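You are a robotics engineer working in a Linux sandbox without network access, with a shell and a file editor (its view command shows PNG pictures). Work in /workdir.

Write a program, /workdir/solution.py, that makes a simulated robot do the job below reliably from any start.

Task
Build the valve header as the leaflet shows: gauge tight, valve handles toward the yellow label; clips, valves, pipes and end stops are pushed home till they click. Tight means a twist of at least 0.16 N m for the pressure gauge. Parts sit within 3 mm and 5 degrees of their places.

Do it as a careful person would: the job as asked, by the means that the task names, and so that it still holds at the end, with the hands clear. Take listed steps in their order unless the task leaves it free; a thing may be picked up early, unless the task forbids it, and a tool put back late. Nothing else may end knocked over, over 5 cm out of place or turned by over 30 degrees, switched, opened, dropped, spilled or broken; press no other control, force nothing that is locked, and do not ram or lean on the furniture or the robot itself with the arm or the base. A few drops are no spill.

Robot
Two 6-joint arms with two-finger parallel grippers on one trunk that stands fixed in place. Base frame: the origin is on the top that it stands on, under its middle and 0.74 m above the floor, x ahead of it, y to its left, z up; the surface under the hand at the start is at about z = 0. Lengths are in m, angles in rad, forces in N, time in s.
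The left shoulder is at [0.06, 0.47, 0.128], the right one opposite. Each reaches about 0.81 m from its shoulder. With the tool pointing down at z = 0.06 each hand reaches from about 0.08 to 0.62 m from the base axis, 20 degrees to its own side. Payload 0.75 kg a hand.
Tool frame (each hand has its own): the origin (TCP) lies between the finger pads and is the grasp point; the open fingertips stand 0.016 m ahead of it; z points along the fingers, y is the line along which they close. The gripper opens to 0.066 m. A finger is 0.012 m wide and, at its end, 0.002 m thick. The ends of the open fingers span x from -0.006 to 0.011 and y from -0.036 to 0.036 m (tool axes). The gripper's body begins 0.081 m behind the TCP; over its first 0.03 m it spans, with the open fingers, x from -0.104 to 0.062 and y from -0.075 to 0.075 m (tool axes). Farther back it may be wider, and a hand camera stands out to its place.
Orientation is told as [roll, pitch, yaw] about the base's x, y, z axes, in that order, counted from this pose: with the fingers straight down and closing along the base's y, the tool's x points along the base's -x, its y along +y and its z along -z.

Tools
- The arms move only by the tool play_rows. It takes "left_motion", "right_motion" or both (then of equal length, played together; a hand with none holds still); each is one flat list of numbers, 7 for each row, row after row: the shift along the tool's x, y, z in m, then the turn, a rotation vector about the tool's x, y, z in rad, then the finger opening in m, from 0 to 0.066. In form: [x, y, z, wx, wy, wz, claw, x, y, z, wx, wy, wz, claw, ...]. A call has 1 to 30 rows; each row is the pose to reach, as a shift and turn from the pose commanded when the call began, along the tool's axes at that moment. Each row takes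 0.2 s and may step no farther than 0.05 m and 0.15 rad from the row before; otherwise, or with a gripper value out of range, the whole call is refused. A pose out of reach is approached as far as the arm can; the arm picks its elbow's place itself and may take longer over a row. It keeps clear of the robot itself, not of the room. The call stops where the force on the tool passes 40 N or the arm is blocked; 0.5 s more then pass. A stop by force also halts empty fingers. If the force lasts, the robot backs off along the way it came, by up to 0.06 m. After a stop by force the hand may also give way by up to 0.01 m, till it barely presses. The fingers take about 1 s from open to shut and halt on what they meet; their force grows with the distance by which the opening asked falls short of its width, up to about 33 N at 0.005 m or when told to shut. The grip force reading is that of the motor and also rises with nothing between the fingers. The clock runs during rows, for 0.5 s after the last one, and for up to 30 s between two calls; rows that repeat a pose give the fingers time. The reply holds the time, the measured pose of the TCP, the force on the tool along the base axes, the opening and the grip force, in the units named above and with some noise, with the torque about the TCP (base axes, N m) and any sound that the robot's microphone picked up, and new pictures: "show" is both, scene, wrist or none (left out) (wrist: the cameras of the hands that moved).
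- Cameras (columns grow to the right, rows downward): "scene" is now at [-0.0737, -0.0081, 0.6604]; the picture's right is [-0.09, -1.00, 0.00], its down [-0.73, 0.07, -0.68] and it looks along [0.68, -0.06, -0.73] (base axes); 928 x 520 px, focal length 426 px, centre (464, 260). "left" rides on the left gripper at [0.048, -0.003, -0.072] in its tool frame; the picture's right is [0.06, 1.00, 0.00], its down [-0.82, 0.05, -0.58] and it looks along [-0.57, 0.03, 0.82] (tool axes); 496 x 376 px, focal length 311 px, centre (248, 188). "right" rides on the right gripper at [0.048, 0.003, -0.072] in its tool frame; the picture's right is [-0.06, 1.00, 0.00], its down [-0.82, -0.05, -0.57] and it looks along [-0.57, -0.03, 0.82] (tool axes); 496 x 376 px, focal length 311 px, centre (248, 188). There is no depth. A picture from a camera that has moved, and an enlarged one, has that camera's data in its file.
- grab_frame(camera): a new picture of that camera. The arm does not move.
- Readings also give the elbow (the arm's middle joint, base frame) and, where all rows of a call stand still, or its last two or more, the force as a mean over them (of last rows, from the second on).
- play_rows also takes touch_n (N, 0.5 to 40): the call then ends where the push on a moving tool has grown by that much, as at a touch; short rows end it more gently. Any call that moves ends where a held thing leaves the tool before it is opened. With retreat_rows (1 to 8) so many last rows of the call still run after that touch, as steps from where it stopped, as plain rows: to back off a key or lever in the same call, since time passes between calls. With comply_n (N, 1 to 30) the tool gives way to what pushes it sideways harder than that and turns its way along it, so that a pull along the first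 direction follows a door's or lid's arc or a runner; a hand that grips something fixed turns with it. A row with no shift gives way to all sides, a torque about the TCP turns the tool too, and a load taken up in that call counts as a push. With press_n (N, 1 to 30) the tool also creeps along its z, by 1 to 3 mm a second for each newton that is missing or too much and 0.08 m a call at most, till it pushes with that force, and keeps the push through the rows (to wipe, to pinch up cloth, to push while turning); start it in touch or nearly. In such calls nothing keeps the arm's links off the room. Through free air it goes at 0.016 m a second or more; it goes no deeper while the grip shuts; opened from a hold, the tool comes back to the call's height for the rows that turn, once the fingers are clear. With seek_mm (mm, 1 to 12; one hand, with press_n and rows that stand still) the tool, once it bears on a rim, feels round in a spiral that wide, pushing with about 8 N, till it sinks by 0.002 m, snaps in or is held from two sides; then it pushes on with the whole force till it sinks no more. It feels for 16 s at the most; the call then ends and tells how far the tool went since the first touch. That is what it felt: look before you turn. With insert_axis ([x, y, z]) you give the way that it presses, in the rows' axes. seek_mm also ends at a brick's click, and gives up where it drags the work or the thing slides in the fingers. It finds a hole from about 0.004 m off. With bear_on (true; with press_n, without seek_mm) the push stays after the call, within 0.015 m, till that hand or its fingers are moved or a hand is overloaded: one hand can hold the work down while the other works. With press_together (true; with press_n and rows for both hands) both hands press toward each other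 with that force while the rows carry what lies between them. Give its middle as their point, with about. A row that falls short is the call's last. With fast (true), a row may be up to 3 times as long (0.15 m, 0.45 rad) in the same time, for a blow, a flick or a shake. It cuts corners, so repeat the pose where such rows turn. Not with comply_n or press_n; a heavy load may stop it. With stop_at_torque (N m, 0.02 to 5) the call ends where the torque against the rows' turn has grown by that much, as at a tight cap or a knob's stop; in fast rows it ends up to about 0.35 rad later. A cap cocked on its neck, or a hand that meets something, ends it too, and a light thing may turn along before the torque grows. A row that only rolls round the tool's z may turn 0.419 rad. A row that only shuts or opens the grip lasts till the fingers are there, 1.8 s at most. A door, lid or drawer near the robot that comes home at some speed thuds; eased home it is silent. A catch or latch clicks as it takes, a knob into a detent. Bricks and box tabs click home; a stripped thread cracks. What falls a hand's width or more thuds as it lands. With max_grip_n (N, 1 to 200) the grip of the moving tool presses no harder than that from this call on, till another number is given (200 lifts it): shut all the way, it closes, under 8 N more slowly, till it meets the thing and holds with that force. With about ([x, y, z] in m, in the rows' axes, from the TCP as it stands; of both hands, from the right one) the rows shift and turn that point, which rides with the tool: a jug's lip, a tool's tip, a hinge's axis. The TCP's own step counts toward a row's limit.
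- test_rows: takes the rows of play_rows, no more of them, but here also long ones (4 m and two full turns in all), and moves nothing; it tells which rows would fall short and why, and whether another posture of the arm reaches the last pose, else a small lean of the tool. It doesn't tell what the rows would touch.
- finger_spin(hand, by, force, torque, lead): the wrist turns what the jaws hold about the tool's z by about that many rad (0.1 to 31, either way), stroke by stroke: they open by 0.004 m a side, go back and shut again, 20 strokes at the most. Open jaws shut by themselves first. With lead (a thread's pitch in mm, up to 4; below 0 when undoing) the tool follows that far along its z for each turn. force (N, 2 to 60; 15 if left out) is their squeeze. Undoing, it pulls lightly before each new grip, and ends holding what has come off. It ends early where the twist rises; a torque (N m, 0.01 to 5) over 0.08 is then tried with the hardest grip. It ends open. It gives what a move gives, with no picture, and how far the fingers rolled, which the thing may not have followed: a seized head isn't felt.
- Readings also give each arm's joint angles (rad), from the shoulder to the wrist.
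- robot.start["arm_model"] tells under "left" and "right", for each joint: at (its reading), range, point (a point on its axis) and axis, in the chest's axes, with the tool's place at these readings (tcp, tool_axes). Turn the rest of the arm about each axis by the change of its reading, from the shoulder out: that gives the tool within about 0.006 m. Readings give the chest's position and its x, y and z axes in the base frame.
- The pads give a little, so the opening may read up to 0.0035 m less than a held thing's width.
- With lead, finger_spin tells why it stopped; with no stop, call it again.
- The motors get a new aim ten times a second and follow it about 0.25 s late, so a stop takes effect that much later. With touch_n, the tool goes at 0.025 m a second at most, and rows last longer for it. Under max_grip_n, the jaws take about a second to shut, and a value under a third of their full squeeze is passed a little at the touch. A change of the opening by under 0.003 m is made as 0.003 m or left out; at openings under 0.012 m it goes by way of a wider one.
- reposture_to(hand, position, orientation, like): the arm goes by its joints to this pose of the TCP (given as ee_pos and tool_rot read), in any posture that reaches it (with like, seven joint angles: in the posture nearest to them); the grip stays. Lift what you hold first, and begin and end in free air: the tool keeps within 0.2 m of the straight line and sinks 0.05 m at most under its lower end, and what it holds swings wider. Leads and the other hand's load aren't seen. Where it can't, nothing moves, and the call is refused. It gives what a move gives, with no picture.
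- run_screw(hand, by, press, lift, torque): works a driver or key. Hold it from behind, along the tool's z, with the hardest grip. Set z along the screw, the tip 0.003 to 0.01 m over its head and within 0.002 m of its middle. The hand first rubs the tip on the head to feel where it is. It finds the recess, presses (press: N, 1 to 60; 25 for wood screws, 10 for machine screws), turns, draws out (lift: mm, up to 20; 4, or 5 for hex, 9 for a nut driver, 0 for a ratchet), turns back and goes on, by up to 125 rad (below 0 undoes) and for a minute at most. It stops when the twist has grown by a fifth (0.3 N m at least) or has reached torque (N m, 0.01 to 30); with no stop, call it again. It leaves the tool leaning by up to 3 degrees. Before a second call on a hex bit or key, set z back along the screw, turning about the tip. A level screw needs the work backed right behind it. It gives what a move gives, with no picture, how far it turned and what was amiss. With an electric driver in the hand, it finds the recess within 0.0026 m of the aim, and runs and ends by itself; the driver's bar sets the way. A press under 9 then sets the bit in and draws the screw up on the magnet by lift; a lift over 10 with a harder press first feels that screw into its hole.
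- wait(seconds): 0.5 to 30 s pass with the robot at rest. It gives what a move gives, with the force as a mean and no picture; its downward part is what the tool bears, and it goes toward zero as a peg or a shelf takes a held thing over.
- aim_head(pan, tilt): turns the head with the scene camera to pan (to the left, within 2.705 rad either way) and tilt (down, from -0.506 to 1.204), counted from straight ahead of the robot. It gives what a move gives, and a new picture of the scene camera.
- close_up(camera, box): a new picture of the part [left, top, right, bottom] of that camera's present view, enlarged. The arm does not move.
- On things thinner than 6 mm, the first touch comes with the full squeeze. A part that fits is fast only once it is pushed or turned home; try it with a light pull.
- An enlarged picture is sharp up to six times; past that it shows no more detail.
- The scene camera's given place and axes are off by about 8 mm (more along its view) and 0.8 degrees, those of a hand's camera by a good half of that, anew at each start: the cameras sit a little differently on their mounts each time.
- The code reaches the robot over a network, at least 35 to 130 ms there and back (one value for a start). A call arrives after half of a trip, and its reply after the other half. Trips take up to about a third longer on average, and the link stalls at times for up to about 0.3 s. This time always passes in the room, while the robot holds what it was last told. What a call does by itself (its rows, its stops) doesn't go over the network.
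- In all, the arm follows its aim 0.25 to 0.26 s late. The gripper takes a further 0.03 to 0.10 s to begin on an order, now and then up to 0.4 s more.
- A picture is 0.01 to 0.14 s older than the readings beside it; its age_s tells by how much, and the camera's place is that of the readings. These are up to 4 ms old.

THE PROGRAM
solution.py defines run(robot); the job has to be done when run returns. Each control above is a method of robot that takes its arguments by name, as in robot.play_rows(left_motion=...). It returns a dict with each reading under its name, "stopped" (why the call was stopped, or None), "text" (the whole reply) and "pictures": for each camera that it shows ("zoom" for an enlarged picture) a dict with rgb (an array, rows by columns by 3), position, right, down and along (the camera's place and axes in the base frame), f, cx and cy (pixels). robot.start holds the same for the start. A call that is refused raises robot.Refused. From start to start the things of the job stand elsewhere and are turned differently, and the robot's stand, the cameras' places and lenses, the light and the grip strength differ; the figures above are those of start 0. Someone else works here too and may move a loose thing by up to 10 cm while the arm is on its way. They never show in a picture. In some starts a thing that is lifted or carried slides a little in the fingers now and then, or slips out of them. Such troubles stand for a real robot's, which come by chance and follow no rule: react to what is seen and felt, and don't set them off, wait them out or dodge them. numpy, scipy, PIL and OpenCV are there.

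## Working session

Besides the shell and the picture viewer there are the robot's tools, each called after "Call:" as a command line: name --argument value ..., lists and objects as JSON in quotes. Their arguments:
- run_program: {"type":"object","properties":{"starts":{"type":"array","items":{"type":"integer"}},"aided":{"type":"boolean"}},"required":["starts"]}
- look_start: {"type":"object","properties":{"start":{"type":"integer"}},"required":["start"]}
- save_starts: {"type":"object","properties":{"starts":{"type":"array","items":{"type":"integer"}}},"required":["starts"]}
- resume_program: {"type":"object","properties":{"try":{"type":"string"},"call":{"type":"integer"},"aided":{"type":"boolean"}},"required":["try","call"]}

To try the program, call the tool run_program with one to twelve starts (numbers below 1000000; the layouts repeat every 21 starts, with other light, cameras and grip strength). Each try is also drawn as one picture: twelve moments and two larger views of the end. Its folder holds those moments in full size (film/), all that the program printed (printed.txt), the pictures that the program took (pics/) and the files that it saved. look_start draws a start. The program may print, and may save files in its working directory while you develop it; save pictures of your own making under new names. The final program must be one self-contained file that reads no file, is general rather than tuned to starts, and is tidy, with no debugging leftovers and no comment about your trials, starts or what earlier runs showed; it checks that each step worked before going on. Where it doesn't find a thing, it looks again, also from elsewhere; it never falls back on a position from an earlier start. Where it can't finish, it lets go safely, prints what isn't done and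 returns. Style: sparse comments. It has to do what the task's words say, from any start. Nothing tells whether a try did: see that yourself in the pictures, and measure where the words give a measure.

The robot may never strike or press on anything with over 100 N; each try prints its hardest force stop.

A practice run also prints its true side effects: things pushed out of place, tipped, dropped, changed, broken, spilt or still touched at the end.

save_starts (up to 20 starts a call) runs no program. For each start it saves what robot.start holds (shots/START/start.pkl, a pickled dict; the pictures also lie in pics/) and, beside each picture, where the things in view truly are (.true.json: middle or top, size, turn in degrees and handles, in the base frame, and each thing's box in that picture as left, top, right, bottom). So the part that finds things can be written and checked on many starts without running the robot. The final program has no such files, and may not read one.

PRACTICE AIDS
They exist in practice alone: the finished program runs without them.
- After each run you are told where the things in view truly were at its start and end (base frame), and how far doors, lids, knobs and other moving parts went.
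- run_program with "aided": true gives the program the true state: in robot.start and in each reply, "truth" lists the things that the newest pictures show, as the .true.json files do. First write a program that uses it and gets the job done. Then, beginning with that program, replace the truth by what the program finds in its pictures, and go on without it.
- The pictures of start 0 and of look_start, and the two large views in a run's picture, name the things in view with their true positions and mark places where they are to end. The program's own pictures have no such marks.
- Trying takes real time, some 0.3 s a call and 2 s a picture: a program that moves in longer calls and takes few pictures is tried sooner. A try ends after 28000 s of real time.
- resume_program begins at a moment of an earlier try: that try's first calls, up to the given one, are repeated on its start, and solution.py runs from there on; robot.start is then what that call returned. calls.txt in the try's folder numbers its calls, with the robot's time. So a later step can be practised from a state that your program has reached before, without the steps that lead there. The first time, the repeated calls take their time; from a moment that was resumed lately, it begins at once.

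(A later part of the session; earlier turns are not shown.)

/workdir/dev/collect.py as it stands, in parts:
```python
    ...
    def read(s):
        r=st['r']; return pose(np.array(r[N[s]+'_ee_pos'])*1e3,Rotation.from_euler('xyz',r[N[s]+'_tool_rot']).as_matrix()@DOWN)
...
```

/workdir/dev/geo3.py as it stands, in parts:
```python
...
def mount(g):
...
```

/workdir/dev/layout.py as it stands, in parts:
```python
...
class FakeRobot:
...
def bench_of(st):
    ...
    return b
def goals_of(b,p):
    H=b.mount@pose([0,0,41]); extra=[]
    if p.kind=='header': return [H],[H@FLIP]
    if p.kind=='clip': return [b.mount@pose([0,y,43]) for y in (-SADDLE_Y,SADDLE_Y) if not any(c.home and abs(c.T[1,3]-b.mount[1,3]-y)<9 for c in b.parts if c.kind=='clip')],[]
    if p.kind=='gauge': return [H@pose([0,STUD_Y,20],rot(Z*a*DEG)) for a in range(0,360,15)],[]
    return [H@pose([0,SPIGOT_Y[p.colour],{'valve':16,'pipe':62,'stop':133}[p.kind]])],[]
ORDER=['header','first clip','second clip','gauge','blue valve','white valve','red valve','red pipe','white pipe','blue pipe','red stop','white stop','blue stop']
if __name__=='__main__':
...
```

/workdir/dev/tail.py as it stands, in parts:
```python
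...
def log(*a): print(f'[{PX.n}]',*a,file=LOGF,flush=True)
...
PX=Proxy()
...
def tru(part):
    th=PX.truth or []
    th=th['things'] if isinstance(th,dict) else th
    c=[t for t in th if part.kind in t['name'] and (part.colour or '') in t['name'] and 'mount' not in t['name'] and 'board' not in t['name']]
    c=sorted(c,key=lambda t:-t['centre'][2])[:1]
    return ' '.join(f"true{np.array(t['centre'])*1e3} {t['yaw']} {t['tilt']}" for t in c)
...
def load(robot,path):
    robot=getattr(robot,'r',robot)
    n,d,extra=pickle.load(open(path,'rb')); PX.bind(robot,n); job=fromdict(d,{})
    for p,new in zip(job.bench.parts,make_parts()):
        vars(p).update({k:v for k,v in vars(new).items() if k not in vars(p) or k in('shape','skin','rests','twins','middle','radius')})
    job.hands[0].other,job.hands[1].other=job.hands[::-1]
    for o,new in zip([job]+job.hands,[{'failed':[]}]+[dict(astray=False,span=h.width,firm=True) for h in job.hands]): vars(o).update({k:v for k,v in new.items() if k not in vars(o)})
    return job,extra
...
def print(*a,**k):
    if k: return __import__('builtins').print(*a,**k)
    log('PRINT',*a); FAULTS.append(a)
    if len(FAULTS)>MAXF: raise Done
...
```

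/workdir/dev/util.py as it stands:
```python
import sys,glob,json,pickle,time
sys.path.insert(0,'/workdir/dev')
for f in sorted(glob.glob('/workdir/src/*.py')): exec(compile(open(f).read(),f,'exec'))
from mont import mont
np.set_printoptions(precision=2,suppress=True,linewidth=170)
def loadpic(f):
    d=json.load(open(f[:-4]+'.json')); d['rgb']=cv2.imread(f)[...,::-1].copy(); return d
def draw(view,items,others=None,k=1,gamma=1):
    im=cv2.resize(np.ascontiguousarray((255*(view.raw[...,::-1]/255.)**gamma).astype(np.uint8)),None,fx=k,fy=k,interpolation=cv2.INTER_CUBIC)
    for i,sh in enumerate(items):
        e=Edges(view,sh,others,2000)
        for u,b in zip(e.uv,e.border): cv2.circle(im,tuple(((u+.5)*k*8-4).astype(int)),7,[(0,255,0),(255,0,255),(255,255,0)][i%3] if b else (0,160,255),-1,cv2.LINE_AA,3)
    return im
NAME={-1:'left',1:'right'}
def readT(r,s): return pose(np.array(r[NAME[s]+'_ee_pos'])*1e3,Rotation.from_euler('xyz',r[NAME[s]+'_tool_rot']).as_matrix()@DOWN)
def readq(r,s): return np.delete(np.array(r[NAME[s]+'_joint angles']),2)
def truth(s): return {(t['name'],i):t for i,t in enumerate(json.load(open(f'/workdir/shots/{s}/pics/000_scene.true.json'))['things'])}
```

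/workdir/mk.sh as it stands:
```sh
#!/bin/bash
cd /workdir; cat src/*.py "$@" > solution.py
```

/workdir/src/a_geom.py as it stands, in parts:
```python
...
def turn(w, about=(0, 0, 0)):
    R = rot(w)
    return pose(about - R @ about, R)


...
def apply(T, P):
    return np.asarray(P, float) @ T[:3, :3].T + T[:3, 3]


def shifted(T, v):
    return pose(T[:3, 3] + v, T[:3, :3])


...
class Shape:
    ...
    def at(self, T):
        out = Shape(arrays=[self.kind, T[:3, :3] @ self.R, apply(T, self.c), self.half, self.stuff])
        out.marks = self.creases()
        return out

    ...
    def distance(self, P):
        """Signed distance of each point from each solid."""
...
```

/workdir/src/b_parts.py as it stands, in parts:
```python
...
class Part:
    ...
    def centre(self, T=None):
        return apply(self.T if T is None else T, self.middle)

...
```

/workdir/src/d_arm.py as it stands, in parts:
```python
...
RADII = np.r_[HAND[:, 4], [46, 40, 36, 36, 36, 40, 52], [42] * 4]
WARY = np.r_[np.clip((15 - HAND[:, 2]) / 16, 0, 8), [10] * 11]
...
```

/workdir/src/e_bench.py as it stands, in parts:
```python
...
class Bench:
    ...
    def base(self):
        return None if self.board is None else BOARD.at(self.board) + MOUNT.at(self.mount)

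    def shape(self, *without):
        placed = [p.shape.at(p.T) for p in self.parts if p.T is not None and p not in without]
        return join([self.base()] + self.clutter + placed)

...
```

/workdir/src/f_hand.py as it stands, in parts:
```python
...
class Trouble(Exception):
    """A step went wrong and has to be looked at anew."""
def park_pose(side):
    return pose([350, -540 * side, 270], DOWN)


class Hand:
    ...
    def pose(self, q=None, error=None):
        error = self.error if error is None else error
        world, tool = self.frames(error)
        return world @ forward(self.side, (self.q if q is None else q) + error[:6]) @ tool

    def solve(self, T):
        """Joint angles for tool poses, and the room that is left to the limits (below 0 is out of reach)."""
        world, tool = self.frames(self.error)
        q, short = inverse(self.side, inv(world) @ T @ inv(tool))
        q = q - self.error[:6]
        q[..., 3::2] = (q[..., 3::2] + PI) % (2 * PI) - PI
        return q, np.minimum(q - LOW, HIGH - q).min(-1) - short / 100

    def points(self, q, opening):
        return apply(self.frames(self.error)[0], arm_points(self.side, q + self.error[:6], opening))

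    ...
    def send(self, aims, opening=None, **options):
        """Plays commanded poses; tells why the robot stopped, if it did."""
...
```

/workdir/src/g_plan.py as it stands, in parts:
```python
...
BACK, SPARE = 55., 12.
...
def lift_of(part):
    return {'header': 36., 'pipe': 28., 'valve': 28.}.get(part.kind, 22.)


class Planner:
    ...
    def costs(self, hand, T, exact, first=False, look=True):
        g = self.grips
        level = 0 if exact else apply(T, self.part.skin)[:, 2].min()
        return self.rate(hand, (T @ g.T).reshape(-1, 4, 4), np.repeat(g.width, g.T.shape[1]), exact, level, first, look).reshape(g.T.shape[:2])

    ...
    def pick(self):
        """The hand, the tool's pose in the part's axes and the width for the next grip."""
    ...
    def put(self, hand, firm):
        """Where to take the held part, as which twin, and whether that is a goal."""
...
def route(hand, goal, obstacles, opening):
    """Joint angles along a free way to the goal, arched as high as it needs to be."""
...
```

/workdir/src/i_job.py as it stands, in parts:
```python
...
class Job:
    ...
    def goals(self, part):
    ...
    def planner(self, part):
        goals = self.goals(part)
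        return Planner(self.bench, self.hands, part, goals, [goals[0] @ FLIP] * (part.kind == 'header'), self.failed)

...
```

View /workdir/view/a.png

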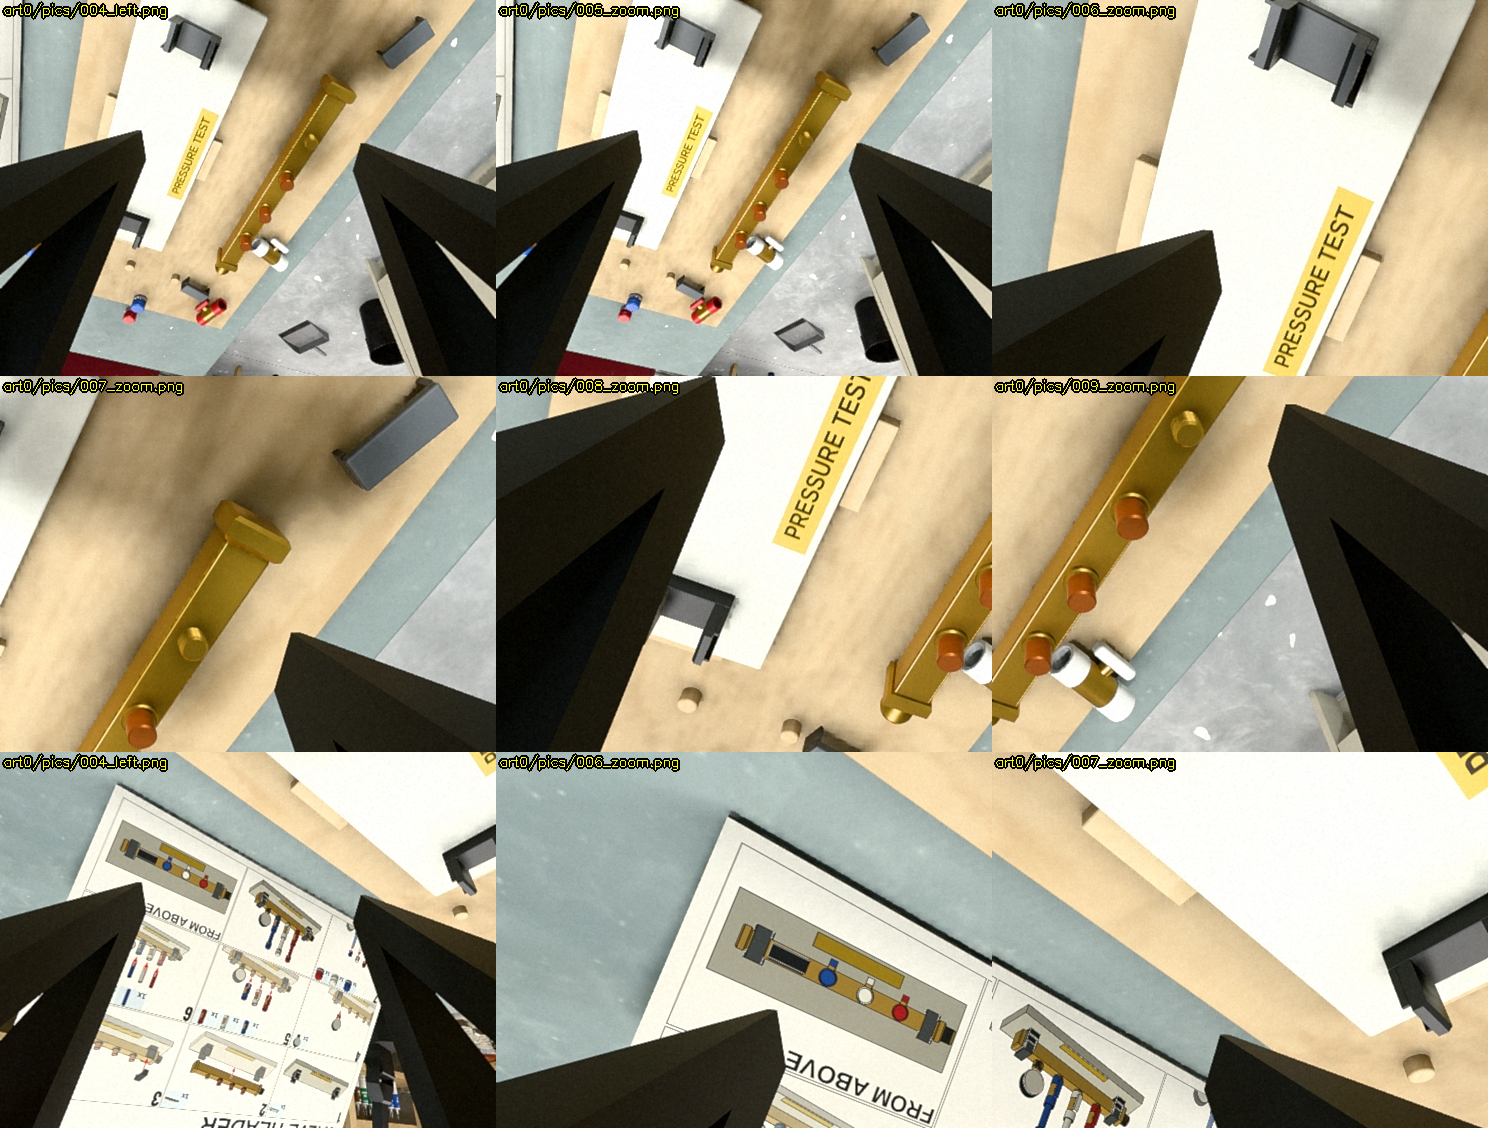

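```bash
cd /workdir && cat > dev/x.py <<'E'
def main(robot):
    job,_=load(robot,'/workdir/runs/033_start0/state256.pkl'); robot=PX
    g=job.bench['gauge']; h=job.hands[0]
    for i in range(24):
        h.send([h.aim@turn(Z*.02)],show='scene' if i%3==2 else 'none')
        log('q5 %.3f'%h.q[5],'w %.1f'%h.width,'tq',np.round(h.torque,2).tolist(),'F',h.force,tru(g) if i%3==2 else '',h.heard)
        if 'crack' in h.heard: break
E
./mk.sh dev/tail.py dev/x.py
python3 - <<'E'
s=open('dev/layout.py').read()
i=s.index('def goals_of')
s=s[:i]+'''def make_job(st):
    job=Job(FakeRobot(st)); job.bench=job.eyes.bench=bench_of(st)
    for h in job.hands: h.q=h.solve(park_pose(h.side))[0]
    return job
if __name__=='__main__':
  for st in map(int,sys.argv[1:]):
    job=make_job(st); b=job.bench; line=f'{st} my{b.mount[1,3]:.0f}'; t0=time.time()
    for n in ORDER:
        p=b[n]; gs=job.goals(p); line+=' |'+(n[0]+n.split()[-1][0] if ' ' in n else n[:2]); done=False
        try:
            if p.T is None: raise Trouble('?')
            for k in range(5):
                pl=job.planner(p); h,G,w,firm=pl.pick()
                if k==0: line+=f' {pl.total:.0f}:'
                h.q=route(h,h.solve(p.T@G@pose(-BACK*Z))[0],b.shape(),w+SPARE)[-1]
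                h.grip,h.width,h.held=G,w,p; h.q=h.solve(shifted(p.T@G,Z*lift_of(p)))[0]
                T,twin,done=pl.put(h,firm); G=h.grip=twin@G; line+=f'{h.name[0]}{w:.0f}'+('' if done else '>')
                route(h,h.solve(shifted(T@G,Z*lift_of(p)))[0],b.shape(p),w)
                if done: line+='/%.0f/%.1f'%(np.degrees(np.arccos(-(T@G)[2,2])),h.solve(T@G)[0][2])
                p.T=T; h.held=None; h.q=h.solve(T@G@pose(-BACK*Z))[0]
                if done: break
        except Trouble as e:
            line+=' FAIL('+str(e)[:9]+')'+(str(p.centre().round()) if p.T is not None else '')
            for h in job.hands: h.held=None; h.q=h.solve(park_pose(h.side))[0]
        if not done: p.T=gs[0]
        p.home=True
    print(line,f'{time.time()-t0:.0f}s',flush=True)
'''
open('dev/layout.py','w').write(s)
E
export OMP_NUM_THREADS=1 OPENBLAS_NUM_THREADS=1; (timeout 560 python3 dev/layout.py 0 1 2 3 4 5 6 7 8 9 10 > /tmp/l1.txt 2>&1 &  timeout 560 python3 dev/layout.py 11 12 13 14 15 16 17 18 19 20 > /tmp/l2.txt 2>&1; wait); cat /tmp/l1.txt /tmp/l2.txt
```

```text
0 my50 |he 4:l16/45/1.6 |fc 0:l45/11/1.6 |sc 8:r20>r45/0/1.0 |ga 0:l50/11/1.4 |bv 11:r62>r37/53/1.3 |wv 17:r62>r37/53/1.5 |rv 1:r37/53/1.7 |rp 0:l16/34/1.0 |wp 0:l16/23/1.0 |bp 0:l16/11/1.0 |rs 1:r24/23/0.9 |ws 1:l24/23/1.0 |bs 2:r24/45/0.9 26s
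1 my-50 |he 10:r16>r25/23/1.3 |fc FAIL(no grip b)[592. 163.  26.] |sc 4:r45/34/0.8 |ga 6:l50/68/2.0 |bv 1:r37/38/1.3 |wv 2:r37/60/1.9 |rv 1:r37/53/1.9 |rp 1:l16/56/1.0 |wp 1:l16/45/1.1 |bp 0:l16/34/1.1 |rs 0:r24/11/1.1 |ws 2:l24/45/1.0 |bs 1:r24/23/0.9 23s
2 my50 |he 8:r16/45/1.5 |fc 8:l20>l45/11/1.6 |sc 1:r45/23/1.4 |ga 2:l50/56/1.9 |bv 11:r62>r37/60/1.4 |wv 11:r62>r37/53/1.5 |rv 0:r37/15/1.0 |rp FAIL(no grip b)[520. 285.  57.] |wp 1:l16/45/1.5 |bp 0:l16/34/1.4 |rs FAIL(no grip b)[672. -35.  10.] |ws 5:l24/45/1.4 |bs 2:r24/45/0.9 32s
3 my-50 |he 11:r16>r25/23/1.3 |fc 0:l45/0/1.0 |sc 0:r45/0/1.4 |ga FAIL(no grip b)[577. 167.  26.] |bv 12:r62>r37/53/1.7 |wv 2:r37/60/1.9 |rv 11:r62>r37/53/1.9 |rp 1:l16/56/1.0 |wp 1:l16/45/1.1 |bp 0:l16/34/1.1 |rs 0:r24/11/1.1 |ws 5:l24/45/0.9 |bs 10:r24>r24/56/1.4 35s
4 my50 |he 6:l16/45/1.7 |fc 0:l45/0/1.4 |sc 9:r20>r45/0/1.0 |ga 13:l50>l50/56/1.9 |bv 1:r37/53/1.3 |wv 7:r37>r37/60/1.6 |rv 14:r37>r37/60/1.8 |rp 2:l16/56/1.0 |wp 0:l16/34/1.2 |bp 0:l16/23/1.3 |rs 1:r24/23/0.9 |ws 1:l24/34/1.1 |bs 2:r24/68/1.0 38s
5 my50 |he 7:l16/45/1.7 |fc 0:l45/0/1.5 |sc 0:r45/0/1.0 |ga 2:l50/68/1.4 |bv 1:r37/53/1.3 |wv 2:r37/53/1.5 |rv 8:r37>r37/53/1.7 |rp 1:l16/45/1.3 |wp 0:l16/34/1.2 |bp 0:l16/11/1.0 |rs FAIL(no grip b)[ 390. -350.    9.] |ws 1:l24/34/1.1 |bs 2:r24/45/0.9 27s
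6 my-50 |he 12:r16>r25/23/1.3 |fc 0:l45/11/1.2 |sc 0:r45/0/1.4 |ga 2:l50/56/1.2 |bv 11:r62>r37/53/1.7 |wv 9:r37>r37/60/1.9 |rv 11:r62>r37/68/2.1 |rp 1:l16/56/1.0 |wp 1:l16/45/1.1 |bp 0:l16/34/1.1 |rs 0:r24/11/1.1 |ws 5:l24/45/0.9 |bs 1:r24/23/0.9 32s
7 my50 |he 4:l16/45/1.7 |fc 8:l20>l45/0/1.4 |sc 9:r45/56/1.7 |ga 0:l50/11/1.4 |bv 1:r37/53/1.1 |wv 2:r37/53/1.5 |rv 2:r37/68/1.8 |rp 0:l16/34/1.0 |wp 0:l16/23/1.0 |bp 0:l16/11/1.0 |rs 10:r22>r24/56/1.6 |ws 1:l24/23/1.0 |bs 5:r24/45/0.9 28s
8 my50 |he 4:l16/45/1.6 |fc 8:l20>l45/0/1.5 |sc 0:r45/11/1.2 |ga FAIL(no grip b)[627. 336.  26.] |bv 7:r37>r37/53/1.3 |wv 6:r37/38/1.3 |rv 2:r37/68/1.8 |rp 0:l16/34/1.0 |wp 0:l16/23/1.0 |bp 0:l16/11/1.0 |rs 1:r24/23/0.9 |ws 1:l24/23/1.0 |bs 5:r24/45/0.9 27s
9 my50 |he 4:l16/45/1.6 |fc 0:l45/0/1.4 |sc FAIL(no grip b)[629. -25.  26.] |ga 8:l50>l50/56/1.2 |bv 11:r62>r37/53/1.3 |wv 7:r37>r37/53/1.5 |rv 9:r37>r37/53/1.7 |rp 0:l16/34/1.0 |wp 0:l16/23/1.0 |bp 0:l16/11/1.0 |rs 9:r24/45/1.1 |ws 1:l24/23/0.9 |bs 5:r24/45/0.9 38s
10 my50 |he FAIL(no grip b)[628. -20.  30.] |fc 10:l20>l45/0/1.4 |sc 1:r45/11/1.2 |ga 3:l50/68/2.2 |bv 7:r37>r37/53/1.3 |wv 2:r37/60/1.6 |rv 2:r37/60/1.8 |rp 0:l16/34/1.0 |wp 0:l16/23/1.0 |bp 0:l16/11/1.0 |rs 1:r24/23/0.9 |ws 1:l24/23/1.0 |bs 2:r24/68/1.0 26s
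11 my50 |he 4:l16/45/1.6 |fc 0:l45/11/1.6 |sc 12:r20>r45/0/1.0 |ga 10:l50>l50/79/1.4 |bv 2:r37/60/1.4 |wv 7:r37>r37/60/1.6 |rv 2:r37/68/1.8 |rp 0:l16/34/1.0 |wp 0:l16/23/1.0 |bp 0:l16/11/1.0 |rs 1:r24/23/0.9 |ws 1:l24/23/0.9 |bs 5:r24/45/0.9 28s
12 my-50 |he 23:l16>l16/45/1.3 |fc 2:l45/23/1.4 |sc 1:r45/11/1.6 |ga FAIL(no grip b)[633. 250.  26.] |bv 1:r37/53/1.7 |wv 7:r37>r37/53/1.8 |rv 11:r62>r37/53/1.9 |rp 1:l16/56/1.0 |wp 1:l16/45/1.1 |bp 0:l16/34/1.1 |rs 1:r24/23/1.3 |ws 2:l24/45/1.0 |bs 1:r24/23/0.9 31s
13 my50 |he 11:r16/56/1.6 |fc 0:l45/11/1.6 |sc 0:r45/0/1.0 |ga 2:l50/79/1.4 |bv 2:r37/53/1.3 |wv 14:r62>r37/53/1.5 |rv 2:r37/60/1.8 |rp 0:l16/34/1.0 |wp 0:l16/23/1.0 |bp 0:l16/11/1.0 |rs 1:r24/23/1.0 |ws 1:l24/23/0.9 |bs 2:r24/45/0.9 28s
14 my50 |he 4:l16/45/1.7 |fc FAIL(no grip b)[636.  33.  26.] |sc 19:r45>l20>l45/0/1.4 |ga 8:l50>l50/79/1.4 |bv 11:r62>r37/53/1.3 |wv 3:r37/60/1.6 |rv 11:r62>r37/53/1.7 |rp 0:l16/34/1.0 |wp 0:l16/23/1.0 |bp 0:l16/11/1.0 |rs 1:r24/23/1.0 |ws 1:l24/23/0.9 |bs 5:r24/45/0.9 37s
15 my0 |he 6:r16/45/1.7 |fc 8:l20>l45/0/1.2 |sc 0:r45/0/1.3 |ga 8:l50>l50/56/1.2 |bv 7:r37>r37/53/1.5 |wv 9:r37>r37/53/1.7 |rv 7:r37>r37/53/1.8 |rp 1:l16/45/1.0 |wp 0:l16/34/1.1 |bp 0:l16/23/1.1 |rs 1:r24/23/1.1 |ws 1:l24/34/1.0 |bs 1:r24/34/0.9 37s
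16 my50 |he 4:l16/45/1.6 |fc 10:l20>l45/0/1.4 |sc 0:r45/0/1.0 |ga 6:l50/90/2.3 |bv 12:r62>r37/53/1.3 |wv 3:r37/60/1.6 |rv FAIL(no grip b)[516. -72.  25.] |rp 0:l16/34/1.0 |wp 0:l16/23/1.0 |bp 0:l16/11/1.0 |rs 1:r24/34/1.1 |ws 1:l24/23/0.9 |bs 2:r24/45/0.9 30s
17 my-50 |he 21:l16>l16/45/1.3 |fc 1:l45/23/1.4 |sc 1:r45/11/1.3 |ga 2:l50/56/1.2 |bv 7:r37>r37/60/1.7 |wv 2:r37/53/1.8 |rv 1:r37/53/1.9 |rp 1:l16/56/1.0 |wp 1:l16/45/1.1 |bp 0:l16/34/1.1 |rs 1:r24/34/1.5 |ws 2:l24/45/1.0 |bs 1:r24/23/0.9 27s
18 my0 |he 6:r16/45/1.6 |fc 1:l45/11/1.4 |sc 1:r45/23/1.6 |ga 0:l50/11/1.2 |bv 1:r37/38/1.1 |wv 1:r37/53/1.7 |rv 7:r37>r37/53/1.8 |rp 1:l16/45/1.0 |wp 0:l16/34/1.1 |bp 0:l16/23/1.1 |rs 3:r24/23/1.2 |ws 1:l24/34/1.0 |bs 1:r24/34/0.9 23s
19 my50 |he 3:l25/34/1.4 |fc 0:l45/0/1.4 |sc FAIL(no grip b)[ 629. -175.   26.] |ga 3:l50/79/1.4 |bv 1:r37/53/1.3 |wv 12:r62>r37/53/1.5 |rv 2:r37/60/1.8 |rp 0:l16/34/1.0 |wp 0:l16/23/1.0 |bp 0:l16/11/1.0 |rs 1:r24/23/1.0 |ws 1:l24/23/1.0 |bs 2:r24/68/1.0 25s
20 my50 |he 10:l16>l25/23/1.3 |fc 0:l45/11/1.6 |sc 5:r45/34/1.5 |ga 2:l50/56/1.7 |bv 11:r62>r37/53/1.3 |wv 2:r37/53/1.5 |rv 1:r37/53/1.7 |rp 0:l16/34/1.0 |wp 0:l16/23/1.0 |bp 0:l16/11/1.0 |rs 1:r24/23/0.9 |ws 1:l24/23/0.9 |bs FAIL(no grip b)[ 529. -354.    9.] 28s
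```

Call:
resume_program --try "033_start0" --call 256 --aided true

```text
start 0: the program ran to its end; ended at 445 s after 24 calls; force stops 0; side effects: manifold gauge is still touched; picture: runs/034_start0/film.png
truly, at the start (base frame, m): brass header middle [0.575, 0.041, 0.039], turned 90.0 degrees; saddle clip middle [0.558, -0.192, 0.024], turned -107.0 degrees; saddle clip middle [0.611, 0.258, 0.024], turned -19.0 degrees; pressure gauge middle [0.6, 0.36, 0.049], turned 90.0 degrees; red push-fit valve middle [0.599, -0.235, 0.024], turned 164.0 degrees; white push-fit valve middle [0.632, -0.054, 0.024], turned 69.0 degrees; blue push-fit valve middle [0.293, -0.196, 0.01], turned 173.0 degrees; red pipe length middle [0.52, 0.285, 0.057], turned 90.0 degrees; white pipe length middle [0.445, 0.285, 0.057], turned 90.0 degrees; blue pipe length middle [0.37, 0.285, 0.057], turned 90.0 degrees; red end stop middle [0.478, -0.335, 0.011], turned 102.0 degrees; white end stop middle [0.522, 0.369, 0.025], turned 15.0 degrees; blue end stop middle [0.482, -0.27, 0.025], turned -21.0 degrees; leaflet middle [0.168, -0.022, 0.133], turned 92.0 degrees; header mount middle [0.425, 0.05, 0.042], turned 90.0 degrees; valve header board middle [0.485, 0.05, 0.016], turned 90.0 degrees
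truly, at the end (base frame, m): brass header middle [0.424, 0.042, 0.066], turned 89.0 degrees; saddle clip middle [0.423, -0.075, 0.068], turned -91.0 degrees; saddle clip middle [0.426, 0.175, 0.068], turned -91.0 degrees; pressure gauge middle [0.425, 0.137, 0.107], turned 29.0 degrees; red push-fit valve middle [0.599, -0.235, 0.024], turned 164.0 degrees; white push-fit valve middle [0.632, -0.054, 0.024], turned 68.0 degrees; blue push-fit valve middle [0.293, -0.196, 0.01], turned 173.0 degrees; red pipe length middle [0.52, 0.285, 0.057], turned 90.0 degrees; white pipe length middle [0.445, 0.285, 0.057], turned 90.0 degrees; blue pipe length middle [0.37, 0.285, 0.057], turned 90.0 degrees; red end stop middle [0.478, -0.335, 0.011], turned 102.0 degrees; white end stop middle [0.522, 0.369, 0.025], turned 15.0 degrees; blue end stop middle [0.482, -0.27, 0.025], turned -22.0 degrees; header mount middle [0.424, 0.05, 0.042], turned 89.0 degrees; valve header board middle [0.485, 0.05, 0.016], turned 90.0 degrees; leaflet middle [0.168, -0.022, 0.133], turned 92.0 degrees
```

```bash
cd /workdir && cut -c1-190 runs/034_start0/log.txt | tail -26
```

```text
[257] q5 -1.819 w 21.0 tq [0.09, 0.12, 0.43] F [ 1.8 -2.2  8.1]  
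[258] q5 -1.841 w 21.0 tq [0.11, 0.17, 0.43] F [ 2.3 -1.8  7.1]  
[259] q5 -1.863 w 21.0 tq [0.08, 0.04, 0.44] F [-2.6  1.7  5.9] true[424. 136. 107.] 31.0 0 
[260] q5 -1.883 w 21.0 tq [-0.08, -0.08, 0.43] F [-3.6  3.3  3. ]  
[261] q5 -1.898 w 21.3 tq [-0.05, -0.07, 0.55] F [-4.   3.3  2.5]  
[262] q5 -1.913 w 21.3 tq [-0.06, -0.08, 0.71] F [-3.9  2.5  3. ] true[424. 136. 107.] 30.0 0 
[263] q5 -1.931 w 21.3 tq [-0.11, -0.1, 0.86] F [-7.3  5.4  1.9]  
[264] q5 -1.949 w 21.6 tq [0.0, -0.14, 0.94] F [-3.8  2.4  3.5]  
[265] q5 -1.967 w 21.8 tq [-0.05, -0.14, 0.96] F [-7.5  5.5  2.4] true[425. 136. 106.] 30.0 0 
[266] q5 -1.982 w 22.1 tq [-0.05, -0.16, 0.97] F [-6.8  5.4  1.5]  
[267] q5 -2.006 w 22.4 tq [-0.04, -0.19, 1.02] F [-7.2  5.9  1.9]  
[268] q5 -2.025 w 22.7 tq [-0.07, -0.09, 1.06] F [-2.1  0.5  4.4] true[425. 136. 106.] 30.0 0 
[269] q5 -2.042 w 23.0 tq [-0.11, -0.12, 1.1] F [-6.2  4.1  3.2]  
[270] q5 -2.064 w 23.2 tq [-0.02, -0.17, 1.11] F [-6.4  3.3  1.4]  
[271] q5 -2.079 w 23.5 tq [-0.08, -0.17, 1.13] F [-6.6  5.5  1.3] true[425. 136. 106.] 30.0 0 
[272] q5 -2.098 w 23.8 tq [0.24, 0.21, 1.19] F [ 7.4 -7.9  9.4]  
[273] q5 -2.123 w 24.4 tq [-0.04, -0.12, 1.26] F [-6.8  4.4  1.4]  
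[274] q5 -2.134 w 24.4 tq [0.03, -0.15, 1.3] F [-5.9  3.7  1.6] true[425. 136. 107.] 30.0 0 
[275] q5 -2.150 w 24.9 tq [-0.03, 0.33, 1.33] F [ 4.4 -4.2  8.6]  
[276] q5 -2.173 w 25.2 tq [0.07, -0.08, 1.39] F [-1.2  0.7  3.8]  
[277] q5 -2.191 w 25.8 tq [0.1, 0.39, 1.47] F [ 8.2 -7.9 10.9] true[425. 136. 106.] 30.0 0 
[278] q5 -2.212 w 26.0 tq [0.24, 0.08, 1.5] F [ 0.4 -0.8  5.3]  
[279] q5 -2.229 w 26.6 tq [0.21, -0.02, 1.55] F [-2.9  1.4  3.8]  
[280] q5 -2.244 w 26.9 tq [0.31, 0.35, 1.64] F [ 2.4 -4.4  9.1] true[425. 137. 107.] 29.0 0 
[280] END t=445 real=94 robot=56
```

```bash
cd /workdir && cat > dev/t.py <<'E'
exec(open('/workdir/dev/layout.py').read().split("if __name__")[0])
for st,n in [(1,'first clip'),(2,'red pipe'),(2,'red stop'),(3,'gauge'),(5,'red stop'),(8,'gauge'),(9,'second clip'),(10,'header'),(12,'gauge'),(14,'first clip'),(16,'red valve'),(19,'second clip'),(20,'blue stop')]:
    job=make_job(st); b=job.bench; p=b[n]
    for m in ORDER[:ORDER.index(n)]: b[m].T=job.goals(b[m])[0]; b[m].home=True
    pl=job.planner(p)
    def firsts(obs):
        pl.obstacles=obs; return [int(np.isfinite(pl.costs(h,p.T,True,True)).sum()) for h in job.hands]
    near=[(q.name,round(q.shape.at(q.T).distance(apply(p.T,p.skin)).min())) for q in b.parts if q is not p and q.T is not None]
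    print(st,n,p.centre().round(),'x',p.T[:3,0],'z',p.T[:3,2],'all',firsts(b.shape(p)),'homeonly',firsts(b.shape(*[q for q in b.parts if not q.home])),'base',firsts(b.base()),[x for x in near if x[1]<45])
E
python3 dev/t.py
```

```text
1 first clip [592. 163.  26.] x [ 0.86 -0.52  0.  ] z [0. 0. 1.] all [0, 0] homeonly [6, 0] base [6, 0] [('red pipe', 43), ('gauge', 24)]
2 red pipe [520. 285.  57.] x [0. 1. 0.] z [0. 0. 1.] all [309, 0] homeonly [342, 0] base [401, 0] []
2 red stop [672. -35.  10.] x [ 0.39 -0.92  0.  ] z [0. 0. 1.] all [0, 0] homeonly [0, 0] base [0, 0] []
3 gauge [577. 167.  26.] x [-0.  0. -1.] z [-0.98  0.19  0.  ] all [0, 0] homeonly [30, 0] base [30, 0] [('red pipe', 20)]
5 red stop [ 390. -350.    9.] x [-0.53  0.85  0.  ] z [ 0.  0. -1.] all [0, 0] homeonly [0, 0] base [0, 0] []
8 gauge [627. 336.  26.] x [ 0. -0. -1.] z [-0.67 -0.74  0.  ] all [0, 0] homeonly [0, 0] base [0, 0] []
9 second clip [629. -25.  26.] x [-0.97  0.26  0.  ] z [0. 0. 1.] all [0, 0] homeonly [0, 0] base [0, 0] [('red stop', 41)]
10 header [628. -20.  30.] x [-0.99  0.16  0.  ] z [0. 0. 1.] all [0, 0] homeonly [0, 0] base [0, 0] [('gauge', 37)]
12 gauge [633. 250.  26.] x [ 0. -0. -1.] z [-0.67 -0.74  0.  ] all [0, 0] homeonly [0, 0] base [0, 0] []
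14 first clip [636.  33.  26.] x [1.   0.02 0.  ] z [0. 0. 1.] all [0, 0] homeonly [0, 0] base [0, 0] []
16 red valve [516. -72.  25.] x [-0.85  0.45 -0.28] z [-0.47 -0.88 -0.  ] all [0, 0] homeonly [0, 0] base [0, 1] []
19 second clip [ 629. -175.   26.] x [ 0.5  -0.87  0.  ] z [0. 0. 1.] all [0, 0] homeonly [0, 6] base [0, 6] [('white valve', 19)]
20 blue stop [ 529. -354.    9.] x [-0.22  0.97  0.  ] z [ 0.  0. -1.] all [0, 0] homeonly [0, 0] base [0, 0] []
```

```bash
cd /workdir && cat > dev/t.py <<'E'
exec(open('/workdir/dev/layout.py').read().split("if __name__")[0])
print([j['range'] for j in FakeRobot(0).start['arm_model']['left']['joints']] if 'joints' in FakeRobot(0).start['arm_model']['left'] else FakeRobot(0).start['arm_model']['left'])
job=make_job(8); b=job.bench; p=b['gauge']; pl=job.planner(p); g=pl.grips; h=job.hands[0]
print(p.T, len(g.T))
tools=(p.T@g.T)[:,0]
for T,w,c in zip(tools,g.width,g.cost):
    if T[2,2]<-.5:
        q,room=h.solve(np.array([T,T@pose(-BACK*Z)]))
        if room.min()>-.05:
            P=h.points(q[0],min(w+SPARE,66)); d=(b.base().distance(P)-RADII-WARY); k,i=np.unravel_index(d.argmin(),d.shape)
            print(w,c,T[:3,2],room,'gap %.1f'%d.min(),k,i)
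E
python3 dev/t.py; grep -h "out of reach" runs/*/log.txt runs/*/printed.txt | cut -c1-260 | sort | uniq -c | sort -rn | head
```

```text
{'at': [0.71209, 0.14818, 0.0, 1.38544, 0.0, 1.63188, 0.70703], 'range': [[-3.05433, 3.05433], [-1.81514, 1.22173], [0.0, 0.0], [0.03491, 3.10669], [-3.05433, 3.05433], [-1.8326, 2.19911], [-3.05433, 3.05433]], 'point': [[0.06, 0.47, -0.048], [0.06, 0.47, 0.0], [0.06, 0.47, 0.0], [0.1381, 0.4026, 0.288], [0.2894, 0.272, 0.2954], [0.365, 0.2067, 0.2992], [0.3632, 0.2083, 0.1944]], 'axis': [[0.0, 0.0, -1.0], [0.6534, 0.757, 0.0], [0.0, 0.0, 0.0], [0.6534, 0.757, 0.0], [-0.7565, 0.653, -0.0373], [0.6534, 0.757, 0.0001], [0.0179, -0.0155, 0.9997]], 'slides': [False, False, False, False, False, False, False], 'tcp': [0.3615, 0.2098, 0.0995], 'tool_axes': [[-0.9998, 0.0042, 0.0172], [0.0044, 0.9999, 0.0154], [-0.0171, 0.0155, -0.9997]]}
[[  0.     0.74  -0.67 652.42]
 [ -0.    -0.67  -0.74 364.01]
 [ -1.     0.     0.    26.  ]
 [  0.     0.     0.     1.  ]] 384
50.0 0 [ 0.13  0.14 -0.98] [0.32 0.24] gap -1.7 1 2
50.0 0 [ 0.13  0.14 -0.98] [0.29 0.21] gap -1.7 1 30
50.0 0 [ 0.26  0.28 -0.92] [0.39 0.44] gap -1.8 1 2
50.0 0 [ 0.26  0.28 -0.92] [0.39 0.42] gap -1.8 1 30
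50.0 0 [ 0.37  0.41 -0.83] [0.41 0.5 ] gap -1.6 1 2
50.0 0 [ 0.37  0.41 -0.83] [0.41 0.5 ] gap -1.5 1 30
50.0 0 [ 0.47  0.53 -0.71] [0.4  0.49] gap -13.1 0 79
50.0 0 [ 0.47  0.53 -0.71] [0.41 0.49] gap -1.5 1 31
50.0 0 [ 0.56  0.62 -0.56] [0.37 0.44] gap -42.4 0 79
50.0 0 [ 0.56  0.62 -0.56] [0.37 0.45] gap -1.8 1 31
50.0 1 [ 0.13  0.14 -0.98] [0.32 0.24] gap -1.7 1 2
50.0 1 [ 0.13  0.14 -0.98] [0.29 0.21] gap -1.7 1 30
50.0 1 [ 0.26  0.28 -0.92] [0.39 0.44] gap -1.8 1 2
50.0 1 [ 0.26  0.28 -0.92] [0.39 0.42] gap -1.8 1 30
50.0 1 [ 0.37  0.41 -0.83] [0.41 0.5 ] gap -1.6 1 2
50.0 1 [ 0.37  0.41 -0.83] [0.41 0.5 ] gap -1.5 1 30
50.0 1 [ 0.47  0.53 -0.71] [0.4  0.49] gap -13.1 0 79
50.0 1 [ 0.47  0.53 -0.71] [0.41 0.49] gap -1.5 1 31
50.0 1 [ 0.56  0.62 -0.56] [0.37 0.44] gap -42.4 0 79
50.0 1 [ 0.56  0.62 -0.56] [0.37 0.45] gap -1.8 1 31
50.0 1 [ 0.13  0.14 -0.98] [0.32 0.24] gap -1.7 1 2
50.0 1 [ 0.13  0.14 -0.98] [0.29 0.21] gap -1.7 1 30
50.0 1 [ 0.26  0.28 -0.92] [0.39 0.44] gap -1.8 1 2
50.0 1 [ 0.26  0.28 -0.92] [0.39 0.42] gap -1.8 1 30
50.0 1 [ 0.37  0.41 -0.83] [0.41 0.5 ] gap -1.6 1 2
50.0 1 [ 0.37  0.41 -0.83] [0.41 0.5 ] gap -1.5 1 30
50.0 1 [ 0.47  0.53 -0.71] [0.4  0.49] gap -13.1 0 79
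50.0 1 [ 0.47  0.53 -0.71] [0.41 0.49] gap -1.5 1 31
50.0 1 [ 0.56  0.62 -0.56] [0.37 0.44] gap -42.4 0 79
50.0 1 [ 0.56  0.62 -0.56] [0.37 0.45] gap -1.8 1 31
50.0 1 [ 0.13  0.14 -0.98] [0.32 0.24] gap -1.7 1 2
50.0 1 [ 0.13  0.14 -0.98] [0.29 0.21] gap -1.7 1 30
50.0 1 [ 0.26  0.28 -0.92] [0.39 0.44] gap -1.8 1 2
50.0 1 [ 0.26  0.28 -0.92] [0.39 0.42] gap -1.8 1 30
50.0 1 [ 0.37  0.41 -0.83] [0.41 0.5 ] gap -1.6 1 2
50.0 1 [ 0.37  0.41 -0.83] [0.41 0.5 ] gap -1.5 1 30
50.0 1 [ 0.47  0.53 -0.71] [0.4  0.49] gap -13.1 0 79
50.0 1 [ 0.47  0.53 -0.71] [0.41 0.49] gap -1.5 1 31
50.0 1 [ 0.56  0.62 -0.56] [0.37 0.44] gap -42.4 0 79
50.0 1 [ 0.56  0.62 -0.56] [0.37 0.45] gap -1.8 1 31
50.0 1 [ 0.13  0.14 -0.98] [0.32 0.24] gap -1.7 1 2
50.0 1 [ 0.13  0.14 -0.98] [0.29 0.21] gap -1.7 1 30
50.0 1 [ 0.26  0.28 -0.92] [0.39 0.44] gap -1.8 1 2
50.0 1 [ 0.26  0.28 -0.92] [0.39 0.42] gap -1.8 1 30
50.0 1 [ 0.37  0.41 -0.83] [0.41 0.5 ] gap -1.6 1 2
50.0 1 [ 0.37  0.41 -0.83] [0.41 0.5 ] gap -1.5 1 30
50.0 1 [ 0.47  0.53 -0.71] [0.4  0.49] gap -13.1 0 79
50.0 1 [ 0.47  0.53 -0.71] [0.41 0.49] gap -1.5 1 31
50.0 1 [ 0.56  0.62 -0.56] [0.37 0.44] gap -42.4 0 79
50.0 1 [ 0.56  0.62 -0.56] [0.37 0.45] gap -1.8 1 31
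      9 [187] PRINT second clip: out of reach
      1 left hand out of reach, approached as far as the arm can: row 1 (row 1: joint 5 at its end (1 is at the shoulder); short by 0.012 m and 0.105 rad)
      1 dict_keys(['stopped', 'text', 'clock', 'left_ee_pos', 'left_tool_rot', 'left_force', 'left_torque', 'left_width', 'left_finger_force', 'left_joint angles', 'left_elbow', 'left hand out of reach, approached as far as the arm can', 'right_ee_pos', 'right_tool_ro
```

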